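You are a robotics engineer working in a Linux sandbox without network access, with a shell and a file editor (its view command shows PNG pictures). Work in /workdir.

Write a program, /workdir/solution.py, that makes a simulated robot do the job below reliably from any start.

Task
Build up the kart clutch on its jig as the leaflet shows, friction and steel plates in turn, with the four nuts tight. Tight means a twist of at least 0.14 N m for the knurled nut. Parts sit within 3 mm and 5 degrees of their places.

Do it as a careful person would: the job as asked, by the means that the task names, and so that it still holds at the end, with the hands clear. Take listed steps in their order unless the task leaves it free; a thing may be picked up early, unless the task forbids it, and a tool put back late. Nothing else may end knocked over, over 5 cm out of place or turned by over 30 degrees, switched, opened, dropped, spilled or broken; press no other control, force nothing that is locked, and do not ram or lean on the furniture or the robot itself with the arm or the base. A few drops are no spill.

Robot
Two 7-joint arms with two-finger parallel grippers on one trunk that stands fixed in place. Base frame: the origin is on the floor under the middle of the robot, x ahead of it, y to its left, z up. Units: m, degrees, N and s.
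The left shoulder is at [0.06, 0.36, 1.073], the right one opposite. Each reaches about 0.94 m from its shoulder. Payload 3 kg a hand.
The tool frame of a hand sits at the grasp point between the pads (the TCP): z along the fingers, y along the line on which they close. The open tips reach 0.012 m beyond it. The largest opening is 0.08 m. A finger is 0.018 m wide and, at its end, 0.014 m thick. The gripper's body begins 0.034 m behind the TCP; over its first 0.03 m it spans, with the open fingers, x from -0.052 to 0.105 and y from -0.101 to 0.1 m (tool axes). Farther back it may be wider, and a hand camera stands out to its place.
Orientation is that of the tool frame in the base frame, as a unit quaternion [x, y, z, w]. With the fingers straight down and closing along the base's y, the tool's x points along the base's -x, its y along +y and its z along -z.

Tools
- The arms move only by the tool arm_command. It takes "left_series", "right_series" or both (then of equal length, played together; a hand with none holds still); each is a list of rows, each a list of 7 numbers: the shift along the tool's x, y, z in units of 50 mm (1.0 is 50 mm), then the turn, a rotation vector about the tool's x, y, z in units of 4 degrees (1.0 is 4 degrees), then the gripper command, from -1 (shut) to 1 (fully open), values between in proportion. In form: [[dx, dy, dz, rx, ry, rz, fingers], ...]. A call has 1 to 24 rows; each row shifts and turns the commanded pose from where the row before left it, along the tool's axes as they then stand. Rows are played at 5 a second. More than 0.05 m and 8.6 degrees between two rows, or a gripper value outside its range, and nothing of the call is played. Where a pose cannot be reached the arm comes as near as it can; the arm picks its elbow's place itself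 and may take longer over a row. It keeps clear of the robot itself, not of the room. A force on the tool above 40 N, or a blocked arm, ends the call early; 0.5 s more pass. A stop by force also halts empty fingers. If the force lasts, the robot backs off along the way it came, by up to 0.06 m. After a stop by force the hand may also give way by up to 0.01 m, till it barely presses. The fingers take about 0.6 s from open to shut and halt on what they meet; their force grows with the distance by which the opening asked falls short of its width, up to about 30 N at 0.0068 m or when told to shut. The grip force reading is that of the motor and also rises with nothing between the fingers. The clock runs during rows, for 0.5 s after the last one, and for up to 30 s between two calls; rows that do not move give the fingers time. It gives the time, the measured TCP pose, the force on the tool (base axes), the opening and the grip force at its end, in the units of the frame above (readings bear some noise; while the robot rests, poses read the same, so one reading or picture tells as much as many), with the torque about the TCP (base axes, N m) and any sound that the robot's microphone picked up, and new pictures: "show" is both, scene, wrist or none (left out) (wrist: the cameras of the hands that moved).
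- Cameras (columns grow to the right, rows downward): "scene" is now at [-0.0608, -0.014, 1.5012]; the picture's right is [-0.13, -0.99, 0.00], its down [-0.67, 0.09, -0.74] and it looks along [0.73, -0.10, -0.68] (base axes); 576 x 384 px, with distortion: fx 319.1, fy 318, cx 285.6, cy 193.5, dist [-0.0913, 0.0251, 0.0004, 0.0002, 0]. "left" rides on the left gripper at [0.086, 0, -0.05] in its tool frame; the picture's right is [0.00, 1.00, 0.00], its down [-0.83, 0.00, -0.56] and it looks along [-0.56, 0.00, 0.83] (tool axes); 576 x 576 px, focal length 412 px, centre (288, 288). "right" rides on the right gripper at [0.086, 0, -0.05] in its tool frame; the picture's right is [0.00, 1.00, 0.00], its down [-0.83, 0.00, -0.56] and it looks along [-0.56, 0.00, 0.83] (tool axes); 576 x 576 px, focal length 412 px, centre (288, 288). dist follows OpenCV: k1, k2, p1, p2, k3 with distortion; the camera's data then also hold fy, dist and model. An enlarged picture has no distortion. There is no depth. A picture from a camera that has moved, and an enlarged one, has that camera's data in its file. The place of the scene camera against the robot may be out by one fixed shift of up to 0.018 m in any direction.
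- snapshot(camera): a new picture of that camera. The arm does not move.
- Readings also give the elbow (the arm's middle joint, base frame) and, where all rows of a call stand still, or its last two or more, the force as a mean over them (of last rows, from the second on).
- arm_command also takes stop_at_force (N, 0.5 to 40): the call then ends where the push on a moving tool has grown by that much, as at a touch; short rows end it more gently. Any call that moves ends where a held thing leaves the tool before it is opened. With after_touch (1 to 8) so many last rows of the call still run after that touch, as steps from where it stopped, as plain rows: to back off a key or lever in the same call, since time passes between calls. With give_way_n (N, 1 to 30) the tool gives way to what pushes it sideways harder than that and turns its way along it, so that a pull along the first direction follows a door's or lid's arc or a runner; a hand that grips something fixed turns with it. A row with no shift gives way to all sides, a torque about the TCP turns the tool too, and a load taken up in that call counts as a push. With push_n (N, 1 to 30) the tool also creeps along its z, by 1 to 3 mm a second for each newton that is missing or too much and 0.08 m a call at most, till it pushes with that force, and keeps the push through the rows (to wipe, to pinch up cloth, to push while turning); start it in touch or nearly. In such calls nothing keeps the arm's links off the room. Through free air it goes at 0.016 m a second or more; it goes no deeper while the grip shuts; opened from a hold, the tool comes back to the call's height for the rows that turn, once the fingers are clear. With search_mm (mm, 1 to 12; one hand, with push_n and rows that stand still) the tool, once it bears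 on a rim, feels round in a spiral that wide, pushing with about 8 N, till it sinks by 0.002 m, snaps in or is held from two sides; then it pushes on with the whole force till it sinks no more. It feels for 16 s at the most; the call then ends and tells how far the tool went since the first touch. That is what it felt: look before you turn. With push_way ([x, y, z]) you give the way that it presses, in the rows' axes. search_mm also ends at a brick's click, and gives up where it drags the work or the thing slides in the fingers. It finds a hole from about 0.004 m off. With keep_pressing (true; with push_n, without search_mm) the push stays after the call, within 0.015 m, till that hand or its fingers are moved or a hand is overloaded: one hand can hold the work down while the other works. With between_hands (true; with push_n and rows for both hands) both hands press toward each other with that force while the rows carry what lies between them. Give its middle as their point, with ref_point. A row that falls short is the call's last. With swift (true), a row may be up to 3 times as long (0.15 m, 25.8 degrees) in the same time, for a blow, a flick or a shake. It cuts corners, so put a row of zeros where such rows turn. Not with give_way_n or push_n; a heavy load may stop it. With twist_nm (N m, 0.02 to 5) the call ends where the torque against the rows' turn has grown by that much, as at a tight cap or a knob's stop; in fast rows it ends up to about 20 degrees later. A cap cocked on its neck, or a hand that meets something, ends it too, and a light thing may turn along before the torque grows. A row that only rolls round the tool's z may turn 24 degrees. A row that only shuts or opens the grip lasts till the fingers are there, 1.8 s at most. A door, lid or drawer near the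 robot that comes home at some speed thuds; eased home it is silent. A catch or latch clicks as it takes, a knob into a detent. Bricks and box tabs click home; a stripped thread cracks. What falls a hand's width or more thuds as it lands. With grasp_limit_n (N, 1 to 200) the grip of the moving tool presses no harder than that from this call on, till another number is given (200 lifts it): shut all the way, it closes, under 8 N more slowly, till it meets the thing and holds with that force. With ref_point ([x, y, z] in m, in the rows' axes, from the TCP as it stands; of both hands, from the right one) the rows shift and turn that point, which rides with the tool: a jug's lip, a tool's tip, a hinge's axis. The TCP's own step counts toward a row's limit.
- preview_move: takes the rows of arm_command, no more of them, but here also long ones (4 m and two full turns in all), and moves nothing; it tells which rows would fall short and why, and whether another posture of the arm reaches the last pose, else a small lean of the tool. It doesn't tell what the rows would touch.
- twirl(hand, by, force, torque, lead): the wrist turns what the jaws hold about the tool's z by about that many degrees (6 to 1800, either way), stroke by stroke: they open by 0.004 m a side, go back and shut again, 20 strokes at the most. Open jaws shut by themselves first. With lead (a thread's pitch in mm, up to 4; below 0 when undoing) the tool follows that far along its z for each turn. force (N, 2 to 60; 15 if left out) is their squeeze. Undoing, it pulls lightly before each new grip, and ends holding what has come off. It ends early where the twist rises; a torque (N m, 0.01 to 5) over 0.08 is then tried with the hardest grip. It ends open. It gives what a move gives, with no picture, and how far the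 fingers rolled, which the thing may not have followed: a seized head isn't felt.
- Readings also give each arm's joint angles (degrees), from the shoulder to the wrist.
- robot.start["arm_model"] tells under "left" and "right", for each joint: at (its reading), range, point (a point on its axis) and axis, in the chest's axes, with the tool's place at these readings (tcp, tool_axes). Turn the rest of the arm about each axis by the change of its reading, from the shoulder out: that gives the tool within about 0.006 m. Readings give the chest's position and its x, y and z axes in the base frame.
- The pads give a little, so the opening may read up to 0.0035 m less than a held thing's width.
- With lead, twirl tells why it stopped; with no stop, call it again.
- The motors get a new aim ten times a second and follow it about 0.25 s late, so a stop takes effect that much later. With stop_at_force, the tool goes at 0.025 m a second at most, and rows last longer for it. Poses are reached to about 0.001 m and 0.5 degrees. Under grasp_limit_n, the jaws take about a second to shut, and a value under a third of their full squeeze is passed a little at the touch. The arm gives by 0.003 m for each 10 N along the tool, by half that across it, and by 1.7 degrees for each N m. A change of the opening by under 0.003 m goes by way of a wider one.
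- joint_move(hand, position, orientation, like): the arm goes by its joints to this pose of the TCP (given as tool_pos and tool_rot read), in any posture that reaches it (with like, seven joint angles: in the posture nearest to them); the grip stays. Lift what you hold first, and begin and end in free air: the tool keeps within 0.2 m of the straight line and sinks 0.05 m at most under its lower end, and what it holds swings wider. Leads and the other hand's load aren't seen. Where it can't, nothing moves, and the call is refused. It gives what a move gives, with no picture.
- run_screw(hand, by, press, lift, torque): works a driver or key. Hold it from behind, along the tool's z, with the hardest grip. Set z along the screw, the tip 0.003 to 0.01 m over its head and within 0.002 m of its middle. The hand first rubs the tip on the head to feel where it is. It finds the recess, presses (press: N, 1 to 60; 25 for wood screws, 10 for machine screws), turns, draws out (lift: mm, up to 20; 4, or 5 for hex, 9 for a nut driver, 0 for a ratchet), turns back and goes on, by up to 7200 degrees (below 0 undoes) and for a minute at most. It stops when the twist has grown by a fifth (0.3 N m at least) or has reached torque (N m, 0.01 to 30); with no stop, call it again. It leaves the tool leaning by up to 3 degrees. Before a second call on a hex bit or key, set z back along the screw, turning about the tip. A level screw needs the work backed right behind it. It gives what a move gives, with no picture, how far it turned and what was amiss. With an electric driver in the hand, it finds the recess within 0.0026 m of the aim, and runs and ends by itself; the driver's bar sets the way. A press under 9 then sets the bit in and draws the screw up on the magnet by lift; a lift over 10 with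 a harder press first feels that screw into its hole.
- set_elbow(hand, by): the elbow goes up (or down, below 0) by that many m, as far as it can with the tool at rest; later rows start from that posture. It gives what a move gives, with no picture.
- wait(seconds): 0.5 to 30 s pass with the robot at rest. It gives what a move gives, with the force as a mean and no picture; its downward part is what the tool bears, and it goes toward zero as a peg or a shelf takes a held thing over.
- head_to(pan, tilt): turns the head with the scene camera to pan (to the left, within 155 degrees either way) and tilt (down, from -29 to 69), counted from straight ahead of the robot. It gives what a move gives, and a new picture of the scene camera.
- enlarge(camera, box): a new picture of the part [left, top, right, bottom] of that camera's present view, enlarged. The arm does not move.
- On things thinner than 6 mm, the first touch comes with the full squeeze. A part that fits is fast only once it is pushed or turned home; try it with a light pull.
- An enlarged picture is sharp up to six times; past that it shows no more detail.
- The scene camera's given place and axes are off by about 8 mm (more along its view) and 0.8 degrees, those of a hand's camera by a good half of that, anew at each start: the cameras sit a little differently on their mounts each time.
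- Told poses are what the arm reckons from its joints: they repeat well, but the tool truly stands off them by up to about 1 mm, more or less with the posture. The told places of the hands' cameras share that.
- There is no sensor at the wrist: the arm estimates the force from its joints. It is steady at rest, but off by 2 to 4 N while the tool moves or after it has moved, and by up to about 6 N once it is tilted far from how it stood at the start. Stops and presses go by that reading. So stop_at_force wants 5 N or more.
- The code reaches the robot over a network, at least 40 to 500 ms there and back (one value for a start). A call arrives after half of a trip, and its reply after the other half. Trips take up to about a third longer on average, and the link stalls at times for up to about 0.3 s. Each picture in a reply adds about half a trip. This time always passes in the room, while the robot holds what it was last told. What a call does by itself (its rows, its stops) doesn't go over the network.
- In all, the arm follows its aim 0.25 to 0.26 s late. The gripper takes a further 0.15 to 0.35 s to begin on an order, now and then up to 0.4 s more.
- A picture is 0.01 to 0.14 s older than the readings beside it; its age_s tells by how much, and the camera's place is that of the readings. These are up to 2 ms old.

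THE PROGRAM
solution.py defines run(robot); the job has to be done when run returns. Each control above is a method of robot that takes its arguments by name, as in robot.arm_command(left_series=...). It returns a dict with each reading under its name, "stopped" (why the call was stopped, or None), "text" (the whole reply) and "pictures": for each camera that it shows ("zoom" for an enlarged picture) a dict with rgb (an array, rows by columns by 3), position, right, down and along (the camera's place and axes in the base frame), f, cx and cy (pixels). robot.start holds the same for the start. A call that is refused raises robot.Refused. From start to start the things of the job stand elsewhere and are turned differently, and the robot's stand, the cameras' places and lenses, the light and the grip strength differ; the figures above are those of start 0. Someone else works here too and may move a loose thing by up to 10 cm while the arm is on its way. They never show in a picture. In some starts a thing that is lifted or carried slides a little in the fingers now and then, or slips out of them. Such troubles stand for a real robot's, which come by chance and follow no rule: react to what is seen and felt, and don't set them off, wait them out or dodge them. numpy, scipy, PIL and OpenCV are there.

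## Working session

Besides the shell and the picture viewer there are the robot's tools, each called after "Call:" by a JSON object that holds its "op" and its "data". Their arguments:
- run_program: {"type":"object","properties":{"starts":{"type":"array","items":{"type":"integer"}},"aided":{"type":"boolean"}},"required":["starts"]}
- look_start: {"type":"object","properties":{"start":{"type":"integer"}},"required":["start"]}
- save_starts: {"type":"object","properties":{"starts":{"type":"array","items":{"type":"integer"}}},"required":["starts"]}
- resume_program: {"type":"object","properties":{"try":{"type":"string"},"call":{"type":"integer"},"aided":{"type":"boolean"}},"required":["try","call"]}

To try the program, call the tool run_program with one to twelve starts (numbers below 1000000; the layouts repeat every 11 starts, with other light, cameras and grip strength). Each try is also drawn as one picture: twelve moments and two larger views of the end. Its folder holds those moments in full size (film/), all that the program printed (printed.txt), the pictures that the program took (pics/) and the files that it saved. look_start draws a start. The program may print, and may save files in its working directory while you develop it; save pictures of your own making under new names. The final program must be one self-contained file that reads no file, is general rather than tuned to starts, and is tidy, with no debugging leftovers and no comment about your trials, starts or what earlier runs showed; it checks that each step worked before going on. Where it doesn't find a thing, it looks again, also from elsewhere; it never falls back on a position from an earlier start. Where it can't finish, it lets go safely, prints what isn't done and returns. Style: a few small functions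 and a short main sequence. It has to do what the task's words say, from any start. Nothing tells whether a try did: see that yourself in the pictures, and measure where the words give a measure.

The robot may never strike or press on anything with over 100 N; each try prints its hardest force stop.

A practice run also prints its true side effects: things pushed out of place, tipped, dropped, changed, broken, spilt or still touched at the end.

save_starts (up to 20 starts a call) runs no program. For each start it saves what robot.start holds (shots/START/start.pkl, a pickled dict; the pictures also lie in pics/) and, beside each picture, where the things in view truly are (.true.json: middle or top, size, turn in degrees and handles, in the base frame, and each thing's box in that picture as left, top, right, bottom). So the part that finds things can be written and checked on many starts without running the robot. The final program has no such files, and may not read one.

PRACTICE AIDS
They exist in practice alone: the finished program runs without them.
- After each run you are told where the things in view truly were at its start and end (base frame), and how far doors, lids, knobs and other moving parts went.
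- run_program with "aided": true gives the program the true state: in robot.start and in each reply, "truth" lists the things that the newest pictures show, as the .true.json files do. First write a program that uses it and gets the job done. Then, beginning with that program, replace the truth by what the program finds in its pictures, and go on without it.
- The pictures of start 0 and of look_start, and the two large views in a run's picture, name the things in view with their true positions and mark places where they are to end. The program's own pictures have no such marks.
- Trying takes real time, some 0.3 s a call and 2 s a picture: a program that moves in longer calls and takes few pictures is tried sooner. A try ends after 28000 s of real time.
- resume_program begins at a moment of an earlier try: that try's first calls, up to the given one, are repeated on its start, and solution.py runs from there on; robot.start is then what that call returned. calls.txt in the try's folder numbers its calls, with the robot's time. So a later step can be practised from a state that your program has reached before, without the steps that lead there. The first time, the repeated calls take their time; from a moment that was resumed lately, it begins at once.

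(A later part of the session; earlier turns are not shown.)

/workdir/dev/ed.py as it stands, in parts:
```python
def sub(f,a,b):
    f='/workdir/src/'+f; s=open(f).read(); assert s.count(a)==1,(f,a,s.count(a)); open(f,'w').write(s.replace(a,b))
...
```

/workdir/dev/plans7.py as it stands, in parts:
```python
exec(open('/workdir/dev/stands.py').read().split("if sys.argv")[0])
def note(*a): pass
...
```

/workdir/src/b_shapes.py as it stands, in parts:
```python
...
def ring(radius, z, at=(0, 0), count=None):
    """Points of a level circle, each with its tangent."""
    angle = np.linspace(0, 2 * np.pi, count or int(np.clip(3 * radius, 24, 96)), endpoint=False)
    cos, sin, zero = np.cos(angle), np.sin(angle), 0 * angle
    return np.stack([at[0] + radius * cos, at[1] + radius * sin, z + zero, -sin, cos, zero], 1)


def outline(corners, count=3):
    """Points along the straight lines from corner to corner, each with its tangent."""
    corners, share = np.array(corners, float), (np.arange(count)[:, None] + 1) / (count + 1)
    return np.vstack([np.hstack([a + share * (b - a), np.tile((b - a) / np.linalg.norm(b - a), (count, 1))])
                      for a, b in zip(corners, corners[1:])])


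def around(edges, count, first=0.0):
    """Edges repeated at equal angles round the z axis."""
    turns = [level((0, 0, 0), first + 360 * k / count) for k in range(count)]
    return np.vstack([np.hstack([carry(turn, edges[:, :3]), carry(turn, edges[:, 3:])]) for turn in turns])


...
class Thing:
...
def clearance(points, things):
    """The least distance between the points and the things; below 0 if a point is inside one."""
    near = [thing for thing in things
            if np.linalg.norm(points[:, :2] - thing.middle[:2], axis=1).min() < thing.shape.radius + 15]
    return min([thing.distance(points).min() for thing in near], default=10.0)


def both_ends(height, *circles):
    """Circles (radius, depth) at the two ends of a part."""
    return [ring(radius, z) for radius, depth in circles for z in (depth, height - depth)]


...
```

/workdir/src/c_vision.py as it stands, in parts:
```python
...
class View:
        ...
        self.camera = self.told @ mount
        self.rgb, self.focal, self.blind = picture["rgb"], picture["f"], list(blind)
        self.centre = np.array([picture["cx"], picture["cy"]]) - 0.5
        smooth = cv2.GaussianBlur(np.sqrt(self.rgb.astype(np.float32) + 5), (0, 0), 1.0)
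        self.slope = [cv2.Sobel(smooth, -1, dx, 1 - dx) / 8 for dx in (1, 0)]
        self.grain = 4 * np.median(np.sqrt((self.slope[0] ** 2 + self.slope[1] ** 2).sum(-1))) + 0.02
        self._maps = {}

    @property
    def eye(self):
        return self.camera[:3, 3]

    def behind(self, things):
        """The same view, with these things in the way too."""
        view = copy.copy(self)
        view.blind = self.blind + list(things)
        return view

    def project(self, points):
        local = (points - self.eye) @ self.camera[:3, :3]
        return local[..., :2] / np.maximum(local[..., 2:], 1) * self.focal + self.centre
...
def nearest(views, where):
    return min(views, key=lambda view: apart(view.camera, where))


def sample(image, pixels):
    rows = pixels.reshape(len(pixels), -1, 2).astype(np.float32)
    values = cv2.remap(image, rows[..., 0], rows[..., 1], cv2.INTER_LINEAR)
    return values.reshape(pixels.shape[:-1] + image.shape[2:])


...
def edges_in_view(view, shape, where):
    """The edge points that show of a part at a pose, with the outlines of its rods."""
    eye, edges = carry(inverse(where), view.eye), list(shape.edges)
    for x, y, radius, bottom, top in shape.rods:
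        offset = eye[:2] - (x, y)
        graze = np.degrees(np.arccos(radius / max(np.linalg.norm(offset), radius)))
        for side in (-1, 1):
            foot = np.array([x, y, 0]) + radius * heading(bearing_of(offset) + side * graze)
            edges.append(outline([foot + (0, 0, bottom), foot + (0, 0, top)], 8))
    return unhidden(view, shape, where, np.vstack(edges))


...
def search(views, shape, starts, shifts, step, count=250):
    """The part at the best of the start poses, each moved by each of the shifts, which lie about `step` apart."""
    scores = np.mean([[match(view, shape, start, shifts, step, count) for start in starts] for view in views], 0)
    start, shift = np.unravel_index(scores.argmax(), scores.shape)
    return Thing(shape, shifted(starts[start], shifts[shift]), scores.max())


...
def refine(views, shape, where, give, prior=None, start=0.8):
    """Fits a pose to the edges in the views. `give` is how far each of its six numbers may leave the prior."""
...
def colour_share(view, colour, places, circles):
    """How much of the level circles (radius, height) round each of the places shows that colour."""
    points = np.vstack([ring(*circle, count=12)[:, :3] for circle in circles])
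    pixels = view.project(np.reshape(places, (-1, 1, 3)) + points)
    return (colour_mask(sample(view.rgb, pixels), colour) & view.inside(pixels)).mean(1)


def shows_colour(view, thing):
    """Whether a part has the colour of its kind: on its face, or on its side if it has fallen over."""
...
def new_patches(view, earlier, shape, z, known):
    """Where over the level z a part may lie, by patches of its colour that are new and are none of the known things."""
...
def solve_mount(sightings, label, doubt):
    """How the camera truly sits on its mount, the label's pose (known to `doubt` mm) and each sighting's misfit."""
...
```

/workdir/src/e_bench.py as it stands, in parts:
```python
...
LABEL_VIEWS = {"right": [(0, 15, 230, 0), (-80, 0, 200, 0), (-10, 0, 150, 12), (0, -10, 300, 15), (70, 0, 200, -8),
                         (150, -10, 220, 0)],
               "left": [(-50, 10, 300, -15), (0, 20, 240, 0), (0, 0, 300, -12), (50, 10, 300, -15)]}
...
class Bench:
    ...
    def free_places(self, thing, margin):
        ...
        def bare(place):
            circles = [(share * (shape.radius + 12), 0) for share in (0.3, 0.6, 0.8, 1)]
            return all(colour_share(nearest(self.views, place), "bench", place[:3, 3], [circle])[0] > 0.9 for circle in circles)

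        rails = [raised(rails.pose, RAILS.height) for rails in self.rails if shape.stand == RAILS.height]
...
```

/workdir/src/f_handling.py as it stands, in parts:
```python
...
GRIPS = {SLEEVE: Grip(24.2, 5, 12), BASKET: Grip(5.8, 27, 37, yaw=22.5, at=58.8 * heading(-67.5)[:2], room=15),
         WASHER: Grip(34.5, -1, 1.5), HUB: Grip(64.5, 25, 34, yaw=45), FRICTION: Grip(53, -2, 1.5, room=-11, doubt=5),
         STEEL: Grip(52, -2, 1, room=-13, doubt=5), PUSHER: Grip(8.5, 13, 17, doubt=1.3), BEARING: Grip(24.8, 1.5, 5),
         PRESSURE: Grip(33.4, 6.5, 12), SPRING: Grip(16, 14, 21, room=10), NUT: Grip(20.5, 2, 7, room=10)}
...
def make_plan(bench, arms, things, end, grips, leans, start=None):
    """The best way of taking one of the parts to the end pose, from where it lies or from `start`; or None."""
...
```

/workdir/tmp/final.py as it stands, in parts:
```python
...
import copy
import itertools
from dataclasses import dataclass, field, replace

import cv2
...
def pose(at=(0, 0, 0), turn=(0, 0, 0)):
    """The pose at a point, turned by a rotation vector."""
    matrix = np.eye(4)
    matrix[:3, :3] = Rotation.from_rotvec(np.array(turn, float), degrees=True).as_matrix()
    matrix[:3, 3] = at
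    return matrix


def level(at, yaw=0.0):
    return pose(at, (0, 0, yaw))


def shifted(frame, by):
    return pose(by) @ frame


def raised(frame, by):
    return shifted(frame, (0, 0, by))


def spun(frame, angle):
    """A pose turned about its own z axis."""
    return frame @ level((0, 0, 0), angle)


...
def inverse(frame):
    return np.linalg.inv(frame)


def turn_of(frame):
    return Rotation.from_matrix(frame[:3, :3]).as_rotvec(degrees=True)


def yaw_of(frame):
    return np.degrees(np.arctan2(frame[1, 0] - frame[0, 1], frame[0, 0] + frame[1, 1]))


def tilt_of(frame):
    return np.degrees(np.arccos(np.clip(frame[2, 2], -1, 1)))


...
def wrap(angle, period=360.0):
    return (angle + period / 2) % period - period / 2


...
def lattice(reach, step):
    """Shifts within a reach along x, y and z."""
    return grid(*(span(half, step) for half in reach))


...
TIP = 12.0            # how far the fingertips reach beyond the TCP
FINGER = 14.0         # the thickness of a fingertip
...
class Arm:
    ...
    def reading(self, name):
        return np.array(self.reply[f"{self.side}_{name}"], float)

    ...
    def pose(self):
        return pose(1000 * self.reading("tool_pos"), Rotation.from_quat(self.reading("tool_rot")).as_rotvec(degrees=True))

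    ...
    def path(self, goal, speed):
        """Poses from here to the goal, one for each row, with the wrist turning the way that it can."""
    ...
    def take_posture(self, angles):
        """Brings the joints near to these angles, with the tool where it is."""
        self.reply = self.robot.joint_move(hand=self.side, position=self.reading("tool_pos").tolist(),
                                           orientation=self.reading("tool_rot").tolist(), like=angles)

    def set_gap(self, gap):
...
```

```bash
cd /workdir && cat src/h_main.py; cat dev/ed.py; cat dev/mk.sh; ls dev; cat dev/head*.py 2>/dev/null | head -80
```

```text
# ---------------------------------------------------------------- the job

ATTEMPTS = 8


@dataclass
class Step:
    """A part and its place on the jig. Heights are those of its underside over the bench."""
    shape: Shape
    seat: float
    entry: float           # where it has to be in line
    release: float = 0.0   # where the hand stops lowering it, if that is not its seat
    slack: float = 4.5     # from how much higher it still finds its way by itself
    guide: Shape = None    # what it goes over, if that shows beside the held part
    at: tuple = (0, 0)


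STEPS = [Step(SLEEVE, 22, 54, slack=20, guide=SHAFT), Step(BASKET, 22, 54), Step(WASHER, 40, 54, slack=12, guide=SHAFT),
         Step(HUB, 43, 54),
         *(Step(shape, seat, 69, 63.5) for shape, seat in zip([FRICTION, STEEL] * 3, (46.9, 50.2, 52.5, 55.7, 58.1))),
         Step(PUSHER, 52.8, 61), Step(BEARING, 65, 73), Step(PRESSURE, 61.4, 88),
         *(Step(SPRING, 66.4, 88, guide=STUD, at=POSTS[k]) for k in (0, 3, 1, 2)),
         *(Step(NUT, 93.8, 103, 93.8 + THREAD, 1.3, STUD, POSTS[k]) for k in (0, 2, 3, 1))]


def seat_of(bench, step):
    """Where the part belongs: friction plates go by the basket, all that comes after the hub by the hub."""
    guide = BASKET if step.shape is FRICTION else HUB
    base = next((thing.pose for thing in bench.built if thing.shape is guide), bench.jig.pose)
    yaw = yaw_of(bench.jig.pose) + wrap(yaw_of(base) - yaw_of(bench.jig.pose), guide.period)
    return level((*base[:2, 3], bench.z), yaw) @ level((*step.at, step.seat))


def goal_of(bench, step):
    """The pose at which the part is let go, and the leans that the hand may have there."""
    end = raised(seat_of(bench, step), step.release and step.release - step.seat)
    if step.shape is NUT:
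        return end, [nut_lean(bench.right, end[:3, 3])]
    return end, LEANS[1:4] if step.shape in (FRICTION, STEEL) else LEANS


def moving_plan(bench, thing):
    """A way to stand a part up, to bring it within the right hand's reach or at least to get it free; or None."""
    step = next(step for step in STEPS if step.shape is thing.shape)
    plan = righting_plan(bench, thing) if thing.fallen else relay_plan(bench, thing, *goal_of(bench, step))
    return plan or (None if thing.shape.large else rough_plan(bench, thing))


def rearrange(bench, thing):
    """Moves a part that the right hand cannot build in from how it lies, or else a small one that hems it in."""
    near = [other for other in bench.loose if other is not thing and other.shape.topples and not other.shape.stand
            and apart(other.pose, thing.pose) < thing.shape.radius + 50]
    near.sort(key=lambda other: apart(other.pose, thing.pose))
    plan = next(filter(None, (moving_plan(bench, other) for other in [thing, *near])), None)
    if plan is None:
        bench.failed_grips, bench.leeway = [], min(bench.leeway + 2, 4)
        raise Setback(f"the {thing.shape.name} is out of reach")
    if plan.arm is bench.left:
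        bench.park(bench.right)
    try:
        transfer(bench, plan, 3, 3)
        let_go(plan)
    finally:
        if plan.arm is bench.left:
            bench.park(bench.left)
    moved = Thing(plan.thing.shape, plan.end)
    unsure = plan.thing.fallen or plan.rough
    bench.loose += filter(None, [bench.examine(moved.shape, moved.middle, 25) if unsure else moved])


def crowded(bench, thing):
    """Whether the hand could not get at a small part well once the clutch stands beside it."""
    if thing.shape is SLEEVE or thing.shape.radius > 20 or apart(thing.pose, bench.jig.pose) > 170:
        return False
    clutch = [Thing(step.shape, seat_of(bench, step)) for step in STEPS if step.shape in (BASKET, HUB)]
    takes = [best_of(alike(thing.shape, thing.pose), bench, bench.right, thing, GRIPS[thing.shape], lean, clutch)
             for lean in LEANS[:4]]
    return not any(take and take[0] > 8 for take in takes)


def stand_back(bench, trouble):
    print(f"Looking again, as {trouble}.")
    note("SETBACK", trouble)
    back_off(bench.right)
    bench.park(bench.right)


def clear_jig(bench):
    """Moves away the parts that stand too close to the jig."""
    for _ in range(ATTEMPTS):
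        thing = next((thing for thing in bench.loose if crowded(bench, thing)), None)
        if thing is None:
            return
        try:
            rearrange(bench, thing)
        except Setback as trouble:
            stand_back(bench, trouble)
            bench.survey(thing.shape)


def find_on_clutch(bench, step):
    """The part of this step if it shows at or over its seat, else None. Follows up how basket and hub have turned."""
    shape, seat = step.shape, seat_of(bench, step)
    whole = bench.right.look(carry(bench.jig.pose, (0, 0, max(step.seat, 45))), 140)
    view = whole.behind([bench.jig, *bench.built])
    turned = [spun(raised(seat, 18), angle) for angle in ((0, -4, 4) if shape.period else (0,))]
    starts = seat, search([view], shape, turned, lattice((0.8, 0.8, 20), 0.4), 0.4).pose
    fits = [refine([view], shape, start, (0.5, 0.5, 2, 1.5, 1.5, 3 * bool(shape.period)), raised(seat, start[2, 3] - seat[2, 3]))
            for start in starts]
    found = max(fits, key=lambda fit: fit.score + 0.08 * (fit is fits[0]))
    note("seat", desc(found), found.pose[:3, 3] - seat[:3, 3], [round(float(t.score), 2) for t in fits], shows_colour(view, found), truth(bench.right, shape))
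    keep(view, [found])
    if found.score < 0.42 or not shows_colour(view, found):
        return None
    for thing in bench.built:
        if thing.shape in (BASKET, HUB):
            view = whole.behind(other for other in bench.built + [found] if other is not thing)
            again = refine([view], thing.shape, thing.pose, (0.4, 0.4, 0.05, 0.1, 0.1, 2), start=1.5)
            note("  again", desc(again), again.pose[:3, 3] - thing.pose[:3, 3])
            thing.pose = again.pose if again.score > 0.3 else thing.pose
    return found


def is_seated(bench, step, found):
    return found is not None and abs(found.pose[2, 3] - bench.z - step.seat) < 2.2 and tilt_of(found.pose) < 3


def look_again(bench, step):
    """Looks for the part of this step on the clutch, from two sides."""
    for yaw in (0, 45):
        bench.right.asked_gap = 80
        bench.travel(bench.right, tool_pose(carry(bench.jig.pose, (-15, 0, max(step.seat, 60) + 60)), yaw), settle=2)
        found = find_on_clutch(bench, step)
        if found:
            return found
    return None


def choose_plan(bench, step):
    """A plan for a part of this step, which is first stood up or brought nearer if need be."""
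    end, leans = goal_of(bench, step)
    for _ in range(6):
        things = bench.find(step.shape)
        upright = [thing for thing in things if not thing.fallen]
        plan = make_plan(bench, [bench.right], upright, end, [GRIPS[step.shape]], leans)
        if plan:
            return plan
        rearrange(bench, things[0])
    raise Setback(f"the {step.shape.name} is out of reach")


def fit(bench, step):
    """Fetches one part and builds it in."""
    plan, is_nut = choose_plan(bench, step), step.shape is NUT
    if is_nut and apart(plan.start, plan.end) < 2 and plan.start[2, 3] < plan.end[2, 3] + step.slack:
        held = pick(bench, plan)
    else:
        held = transfer(bench, plan, bench.z + step.entry - plan.end[2, 3], step.slack, step.guide)
    if is_nut:
        screw_down(plan, (plan.arm.pose @ held)[:3, 3], bench.z + step.seat)
    let_go(plan, NUT_GAP if is_nut else None)


def build_in(bench, step):
    """Fits a part and checks it. After a setback it looks where the part has got to and goes on from there."""
    bench.failed_grips, bench.leeway = [], 0.0
    for _ in range(ATTEMPTS):
        finished = step.shape is not NUT
        try:
            fit(bench, step)
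            finished, found = True, find_on_clutch(bench, step)
            if not is_seated(bench, step, found):
                raise Setback(f"the {step.shape.name} does not show in its seat")
        except Setback as trouble:
            stand_back(bench, trouble)
            found = look_again(bench, step)
        if finished and is_seated(bench, step, found):
            return bench.built.append(found)
        bench.survey(step.shape, strays=[found] if found else [])
    raise Setback(f"the {step.shape.name} could not be built in")


def run(robot):
    robot = Counted(robot)
    bench = Bench(robot)
    try:
        bench.park(bench.left)
        bench.measure_jig()
        bench.calibrate_left()
        bench.take_stock()
        clear_jig(bench)
        checkpoint(bench, "0")
        for step in STEPS:
            build_in(bench, step)
            checkpoint(bench, str(len(bench.built)))
        print("The clutch is built up and its four nuts are tight.")
    except (Setback, Missing, robot.Refused) as trouble:
        print(f"Stopped, as {trouble}. Not done:", ", ".join(step.shape.name for step in STEPS[len(bench.built):]))
    bench.park(bench.right)

def sub(f,a,b):
    f='/workdir/src/'+f; s=open(f).read(); assert s.count(a)==1,(f,a,s.count(a)); open(f,'w').write(s.replace(a,b))
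def between(f,a,b,new):
    f='/workdir/src/'+f; s=open(f).read(); i=s.index(a); j=s.index(b,i+1) if b else len(s); open(f,'w').write(s[:i]+new+s[j:])
#!/bin/bash
# usage: mk.sh tail.py [checkpoint.pkl]
cd /workdir; cat src/*.py dev/head.py "$1" > solution.py
if [ -n "$2" ]; then echo "STATE='$(base64 -w0 $2)'" >> solution.py; python3 -c "import pickle;print('resume at call',pickle.load(open('$2','rb'))['calls'])"; fi
python3 -m py_compile solution.py && date
base0.py
blob1.py
blobs.py
brief.py
ed.py
ex52.py
final.py
freefit.py
head.py
hunt.py
hunt2.py
hunt3.py
hunt4.py
ks.py
lastck.sh
lib.py
meas.py
mk.sh
mk2.py
nutstat.py
p8.py
patch2.py
plans.py
plans2.py
plans3.py
plans4.py
plans5.py
plans6.py
plans7.py
regress.py
rests.py
shaft.py
show.py
stands.py
stud.py
surv.py
t0.py
t1.py
t_all.py
t_drop.py
t_drop2.py
t_post.py
t_steps.py
t_survey.py
import pickle, time, base64
np.set_printoptions(precision=2, suppress=True, linewidth=200)
T0=time.time(); CALLS=[0]; KEPT=[0]; CLOCK=[0]; TRUTH=[None]; LOG=[None]
def note(*a):
    print(f'[{CALLS[0]} {CLOCK[0]:.0f}s w{time.time()-T0:.0f}]',*[round(float(x),2) if isinstance(x,(float,np.floating)) else x for x in a], flush=True, file=LOG[0] or LOG.__setitem__(0,open('log.txt','w')) or LOG[0])
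def desc(t): return f'{t.shape.name} {t.pose[:3,3].round(2)} yaw {yaw_of(t.pose):.1f} tilt {tilt_of(t.pose):.1f} q {t.score:.2f}'
def truth(arm,shape,near=None):
    t=TRUTH[0]
    if not t: return ''
    t=t['things'] if isinstance(t,dict) else t
    c=[x for x in t if x['name']==shape.name]
    if not c: return 'T?'
    x=min(c,key=lambda x:np.linalg.norm(np.array(x['centre'])*1000-(near or arm).pose[:3,3]))
    return f"T{[round(v*1000) for v in x['centre'][:2]+x['foot_top_z']]} y{x['yaw']} t{x['tilt']}"
def keep_survey(b,seen):
    if len(b.rails): pickle.dump(dict(views=[freeze(v) for v in b.views],seen=[pack(t) for t in seen],truth=TRUTH[0]),open(f's{CALLS[0]:04d}_{len(seen)}.pkl','wb'))
def keep(view,things,**extra):
    im=np.clip(view.rgb*1.3,0,255).astype(np.uint8)
    for t in things:
        e=edges_in_view(view,t.shape,t.pose)
        for u in view.project(carry(t.pose,e[:,:3])):
            if np.abs(u).max()<2000: cv2.circle(im,tuple(int(round(x)) for x in u*16),16,(255,0,255),-1,cv2.LINE_AA,4)
    KEPT[0]+=1
    cv2.imwrite(f'k{CALLS[0]:04d}_{KEPT[0]:03d}.jpg',im[...,::-1])
    pickle.dump(dict(told=view.told,camera=view.camera,rgb=view.rgb,f=view.focal,centre=view.centre,things=[pack(t) for t in things],
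                     blind=[pack(t) for t in view.blind[1:]],tool=view.blind[0].pose if view.blind else None,gap=LASTGAP[0],truth=TRUTH[0],**extra),open(f'k{CALLS[0]:04d}_{KEPT[0]:03d}.pkl','wb'))
LASTGAP=[None]
class Counted:
    def __init__(s,r): s._r=r; s.start=r.start; s.Refused=r.Refused
    def __getattr__(s,n):
        f=getattr(s._r,n)
        def g(**k):
            CALLS[0]+=1
            r=f(**k)
            CLOCK[0]=r.get('clock',CLOCK[0]); TRUTH[0]=r.get('truth') or TRUTH[0]
            if 'right_grip_width' in r: LASTGAP[0]=(r['left_grip_width']*1000,r['right_grip_width']*1000)
            t=r.get('text','')
            for w in ('out of reach','thud','crack','click','posture'):
                if w in t: note('TEXT',n,t[max(0,t.index(w)-100):t.index(w)+100].replace('\n',' | ')); break
            return r
        return g
def pack(t): return (t.shape.name,t.pose,t.score)
def unpack(p):
    return Thing([v for v in [*globals().values(),*RESTS.values(),Shape('stand',1,1,[],[])] if isinstance(v,Shape) and v.name==p[0]][0],p[1],p[2])
def freeze(v):
    if isinstance(v,Thing): return ('Thing',pack(v))
    if isinstance(v,View): return ('View',dict(told=v.told,camera=v.camera,png=cv2.imencode('.jpg',v.rgb,[1,92])[1],f=v.focal,centre=v.centre))
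    if isinstance(v,list): return [freeze(x) for x in v]
    return v
def thaw(v):
    if isinstance(v,tuple) and len(v)==2 and isinstance(v[0],str) and v[0]=='Thing': return unpack(v[1])
    if isinstance(v,tuple) and len(v)==2 and isinstance(v[0],str) and v[0]=='View': return review(dict(v[1],rgb=cv2.imdecode(v[1]['png'],1)))
    if isinstance(v,list): return [thaw(x) for x in v]
    return v
def checkpoint(b,name,**extra):
    st=dict(calls=CALLS[0],extra=extra,bench={k:freeze(v) for k,v in vars(b).items() if k not in('left','right','robot')},
            arms={s:{k:freeze(v) for k,v in vars(getattr(b,s)).items() if k not in('robot','reply')} for s in('left','right')})
    pickle.dump(st,open(f'ck_{name}.pkl','wb')); note('CK',name)
def restore(robot,cls):
    st=pickle.loads(base64.b64decode(STATE)); CALLS[0]=st['calls']
    b=cls.__new__(cls); vars(b).update({k:thaw(v) for k,v in st['bench'].items()}); b.robot=robot
    for s in('left','right'):
        a=Arm.__new__(Arm); vars(a).update({k:thaw(v) for k,v in st['arms'][s].items()}); a.robot=robot; a.reply=robot.start; setattr(b,s,a)
    b.leeway=0.0
    if hasattr(b,'stands'):
        b.rails=[t for t in b.stands if t.shape is RAILS]; small=sorted((t for t in b.stands if t.shape is not RAILS),key=lambda t:t.pose[1,3]); del b.stands
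        vs=getattr(b,'first_views',b.views)[-3:]
        b.rests=[find_rest(nearest(vs,t.pose),Thing(RESTS[s],t.pose),6) for t,s in zip(small,(WASHER,PUSHER))]
    return b,st['extra']
def review(d):
    t=d['told']
    return View(dict(right=t[:3,0],down=t[:3,1],along=t[:3,2],position=t[:3,3]/1000,rgb=d['rgb'],f=d['f'],cx=d['centre'][0]+.5,cy=d['centre'][1]+.5),inverse(t)@d['camera'])
```

```bash
cd /workdir && python3 dev/final.py tmp/f.py && awk 'length>120{print FILENAME":"FNR": "$0}' tmp/f.py
```

```text
unused {'run', '_', '__init__', 'force'}
undefined set()
1621 lines; longest 129 over 120: 21
tmp/f.py:298:             both_ends(11, (2.88, 0)) + [around(ring(radius, z, count=1), 24, first) for radius, first in ((11, 0), (10.35, 7.5))
tmp/f.py:304:                        [around(outline([(9, -24.8, 9), (17.4, -24.8, 9), (17.4, 0, 9), (17.4, 24.8, 9), (9, 24.8, 9)], 5), 2)],
tmp/f.py:533:     now, before = (cv2.GaussianBlur(rgb.astype(np.float32) + 1, (0, 0), 1.2) for rgb in (view.rgb, sample(earlier.rgb, pixels)))
tmp/f.py:557:         guess = search([view], shape, [spun(guess, turn) for turn in turns], lattice((half, half, 0), pitch), pitch).pose
tmp/f.py:569:             found += [Thing(shape, shifted(start, shifts[k]), scores[k]) for k in np.argsort(-scores)[:3 if tilt else 80]]
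tmp/f.py:593:     fits = [fit for fit in fits if clearance(fit.points, known) > -1.5 and any(shows_colour(view, fit) for view in views)]
tmp/f.py:594:     return [replace(fit, pose=level(fit.pose[:3, 3], yaw_of(fit.pose))) if tilt_of(fit.pose) < 2 else fit for fit in fits]
tmp/f.py:709:         for half_width, inner, outer, back, front in ((9, 0, FINGER, -7, TIP), (10, 7, 20, -20, -7), (11, 7, 27, -34, -20)):
tmp/f.py:741:         return pose(1000 * self.reading("tool_pos"), Rotation.from_quat(self.reading("tool_rot")).as_rotvec(degrees=True))
tmp/f.py:783:         rows = [[*(step[:3, 3] / 50).tolist(), *(turn_of(step) / 4).tolist(), gap / 40 - 1] for step, gap in zip(steps, gaps)]
tmp/f.py:830:             picture = self.robot.enlarge(camera=self.side, box=[u - half, v - half, u + half, v + half])["pictures"]["zoom"]
tmp/f.py:905:             if len(sightings) >= len(LABEL_VIEWS[arm.side]) - 1 and np.median(solve_mount(sightings, self.label, 30)[2]) < 0.3:
tmp/f.py:989:             seen += new_patches(view, nearest(self.first_views, view.camera), shape, self.z + 12, self.built + self.loose)
tmp/f.py:991:             thing.score *= 0.5 if shape.colour == "yellow" and clearance(thing.points, self.rails + self.rests) < 8 else 1
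tmp/f.py:1049:         """The loose parts of that kind, or only one that lies on the jig. Looks again, from elsewhere, if none is known."""
tmp/f.py:1072:             return all(colour_share(nearest(self.views, place), "bench", place[:3, 3], [circle])[0] > 0.9 for circle in circles)
tmp/f.py:1111: OFFSETS = [(0, 0), (0, 0), (-0.7, 0), (0.7, 0), (0, 0.7), (0, -0.7), (-1.4, 0), (1.4, 0)]  # ahead and aside, for each try
tmp/f.py:1187:     plan.start = spun(found.pose, turn - (wrap(turn, shape.period) if shape.period else 0)) @ inverse(thing.pose) @ plan.start
tmp/f.py:1301:         useful = (place for place in places if make_plan(bench, [bench.right], [thing], end, [GRIPS[shape]], leans, place))
tmp/f.py:1315:     for arm, share, slant, (yaw, tilt) in itertools.product((bench.right, bench.left), (0.85, 0.94), (40, 30, 15), lies):
tmp/f.py:1536:     fits = [refine([view], shape, start, (0.5, 0.5, 2, 1.5, 1.5, 3 * bool(shape.period)), raised(seat, start[2, 3] - seat[2, 3]))
```

```bash
cd /workdir && cp -r src src_033pre && cat > tmp/wrap.py <<'EOF'
import sys; sys.path.insert(0,'/workdir/dev')
from ed import *
sub('b_shapes.py','''            both_ends(11, (2.88, 0)) + [around(ring(radius, z, count=1), 24, first) for radius, first in ((11, 0), (10.35, 7.5))
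                                for z in (0, 11)],
''','''            both_ends(11, (2.88, 0))
            + [around(ring(radius, z, count=1), 24, first)
               for radius, first in ((11, 0), (10.35, 7.5)) for z in (0, 11)],
''')
sub('b_shapes.py','''                       [around(outline([(9, -24.8, 9), (17.4, -24.8, 9), (17.4, 0, 9), (17.4, 24.8, 9), (9, 24.8, 9)], 5), 2)],
''','''                       [around(outline([(9, -24.8, 9), (17.4, -24.8, 9), (17.4, 0, 9), (17.4, 24.8, 9),
                                        (9, 24.8, 9)], 5), 2)],
''')
sub('c_vision.py','''    now, before = (cv2.GaussianBlur(rgb.astype(np.float32) + 1, (0, 0), 1.2) for rgb in (view.rgb, sample(earlier.rgb, pixels)))
''','''    now, before = (cv2.GaussianBlur(rgb.astype(np.float32) + 1, (0, 0), 1.2)
                   for rgb in (view.rgb, sample(earlier.rgb, pixels)))
''')
sub('c_vision.py','''        guess = search([view], shape, [spun(guess, turn) for turn in turns], lattice((half, half, 0), pitch), pitch).pose
''','''        starts = [spun(guess, turn) for turn in turns]
        guess = search([view], shape, starts, lattice((half, half, 0), pitch), pitch).pose
''')
sub('c_vision.py','''            found += [Thing(shape, shifted(start, shifts[k]), scores[k]) for k in np.argsort(-scores)[:3 if tilt else 80]]
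''','''            order = np.argsort(-scores)[:3 if tilt else 80]
            found += [Thing(shape, shifted(start, shifts[k]), scores[k]) for k in order]
''')
sub('c_vision.py','''    fits = [fit for fit in fits if clearance(fit.points, known) > -1.5 and any(shows_colour(view, fit) for view in views)]
    return [replace(fit, pose=level(fit.pose[:3, 3], yaw_of(fit.pose))) if tilt_of(fit.pose) < 2 else fit for fit in fits]
''','''    return [replace(fit, pose=level(fit.pose[:3, 3], yaw_of(fit.pose))) if tilt_of(fit.pose) < 2 else fit
            for fit in fits if clearance(fit.points, known) > -1.5 and any(shows_colour(view, fit) for view in views)]
''')
sub('d_arm.py','''    for side in (-1, 1):
        for half_width, inner, outer, back, front in ((9, 0, FINGER, -7, TIP), (10, 7, 20, -20, -7), (11, 7, 27, -34, -20)):
''','''    finger = (9, 0, FINGER, -7, TIP), (10, 7, 20, -20, -7), (11, 7, 27, -34, -20)
    for side in (-1, 1):
        for half_width, inner, outer, back, front in finger:
''')
sub('d_arm.py','''        return pose(1000 * self.reading("tool_pos"), Rotation.from_quat(self.reading("tool_rot")).as_rotvec(degrees=True))
''','''        turn = Rotation.from_quat(self.reading("tool_rot")).as_rotvec(degrees=True)
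        return pose(1000 * self.reading("tool_pos"), turn)
''')
sub('d_arm.py','''    @property
    def force(self):
        return self.reading("wrist_force")

''','')
sub('d_arm.py','''        rows = [[*(step[:3, 3] / 50).tolist(), *(turn_of(step) / 4).tolist(), gap / 40 - 1] for step, gap in zip(steps, gaps)]
''','''        rows = [np.r_[step[:3, 3] / 50, turn_of(step) / 4, gap / 40 - 1].tolist() for step, gap in zip(steps, gaps)]
''')
sub('d_arm.py','''            picture = self.robot.enlarge(camera=self.side, box=[u - half, v - half, u + half, v + half])["pictures"]["zoom"]
''','''            box = [u - half, v - half, u + half, v + half]
            picture = self.robot.enlarge(camera=self.side, box=box)["pictures"]["zoom"]
''')
sub('d_arm.py','''        """Brings the joints near to these angles, with the tool where it is."""
        self.reply = self.robot.joint_move(hand=self.side, position=self.reading("tool_pos").tolist(),
                                           orientation=self.reading("tool_rot").tolist(), like=angles)
''','''        """Brings the joints near to these angles if that can be done, with the tool where it is."""
        with suppress(self.robot.Refused):
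            self.reply = self.robot.joint_move(hand=self.side, position=self.reading("tool_pos").tolist(),
                                               orientation=self.reading("tool_rot").tolist(), like=angles)
''')
sub('a_geometry.py','import itertools\n','import itertools\nfrom contextlib import suppress\n')
sub('e_bench.py','''            if len(sightings) >= len(LABEL_VIEWS[arm.side]) - 1 and np.median(solve_mount(sightings, self.label, 30)[2]) < 0.3:
''','''            enough = len(sightings) >= len(LABEL_VIEWS[arm.side]) - 1
            if enough and np.median(solve_mount(sightings, self.label, 30)[2]) < 0.3:
''')
sub('e_bench.py','''            seen += new_patches(view, nearest(self.first_views, view.camera), shape, self.z + 12, self.built + self.loose)
        for thing in seen:
            thing.score *= 0.5 if shape.colour == "yellow" and clearance(thing.points, self.rails + self.rests) < 8 else 1
''','''            earlier = nearest(self.first_views, view.camera)
            seen += new_patches(view, earlier, shape, self.z + 12, self.built + self.loose)
        for thing in seen:
            may_be_wood = shape.colour == "yellow" and clearance(thing.points, self.rails + self.rests) < 8
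            thing.score *= 0.5 if may_be_wood else 1
''')
sub('e_bench.py','''        """The loose parts of that kind, or only one that lies on the jig. Looks again, from elsewhere, if none is known."""''',
'''        """The loose parts of that kind, or only one that lies on the jig. If none is known, looks from elsewhere."""''')
sub('e_bench.py','''            circles = [(share * (shape.radius + 12), 0) for share in (0.3, 0.6, 0.8, 1)]
            return all(colour_share(nearest(self.views, place), "bench", place[:3, 3], [circle])[0] > 0.9 for circle in circles)
''','''            view, radii = nearest(self.views, place), (shape.radius + 12) * np.array([0.3, 0.6, 0.8, 1])
            return all(colour_share(view, "bench", place[:3, 3], [(radius, 0)])[0] > 0.9 for radius in radii)
''')
sub('f_handling.py','''OFFSETS = [(0, 0), (0, 0), (-0.7, 0), (0.7, 0), (0, 0.7), (0, -0.7), (-1.4, 0), (1.4, 0)]  # ahead and aside, for each try
''','''OFFSETS = [(0, 0), (0, 0), (-0.7, 0), (0.7, 0), (0, 0.7), (0, -0.7), (-1.4, 0), (1.4, 0)]  # ahead and aside, in turn
''')
sub('f_handling.py','''    plan.start = spun(found.pose, turn - (wrap(turn, shape.period) if shape.period else 0)) @ inverse(thing.pose) @ plan.start
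''','''    turn -= wrap(turn, shape.period) if shape.period else 0
    plan.start = spun(found.pose, turn) @ inverse(thing.pose) @ plan.start
''')
sub('f_handling.py','''        useful = (place for place in places if make_plan(bench, [bench.right], [thing], end, [GRIPS[shape]], leans, place))
''','''        useful = (place for place in places
                  if make_plan(bench, [bench.right], [thing], end, [GRIPS[shape]], leans, place))
''')
sub('f_handling.py','''    for arm, share, slant, (yaw, tilt) in itertools.product((bench.right, bench.left), (0.85, 0.94), (40, 30, 15), lies):
''','''    arms = bench.right, bench.left
    for arm, share, slant, (yaw, tilt) in itertools.product(arms, (0.85, 0.94), (40, 30, 15), lies):
''')
sub('h_main.py','''    fits = [refine([view], shape, start, (0.5, 0.5, 2, 1.5, 1.5, 3 * bool(shape.period)), raised(seat, start[2, 3] - seat[2, 3]))
            for start in starts]
''','''    give = 0.5, 0.5, 2, 1.5, 1.5, 3 * bool(shape.period)
    fits = [refine([view], shape, start, give, raised(seat, start[2, 3] - seat[2, 3])) for start in starts]
''')
EOF
python3 tmp/wrap.py && echo 'Arm.force=property(lambda s:s.reading("wrist_force"))' >> dev/head.py && python3 dev/final.py && awk 'length>120{print FILENAME":"FNR": "$0}' solution.py
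```

```text
unused {'run', '_', '__init__'}
undefined set()
1633 lines; longest 120 over 120: 0
```

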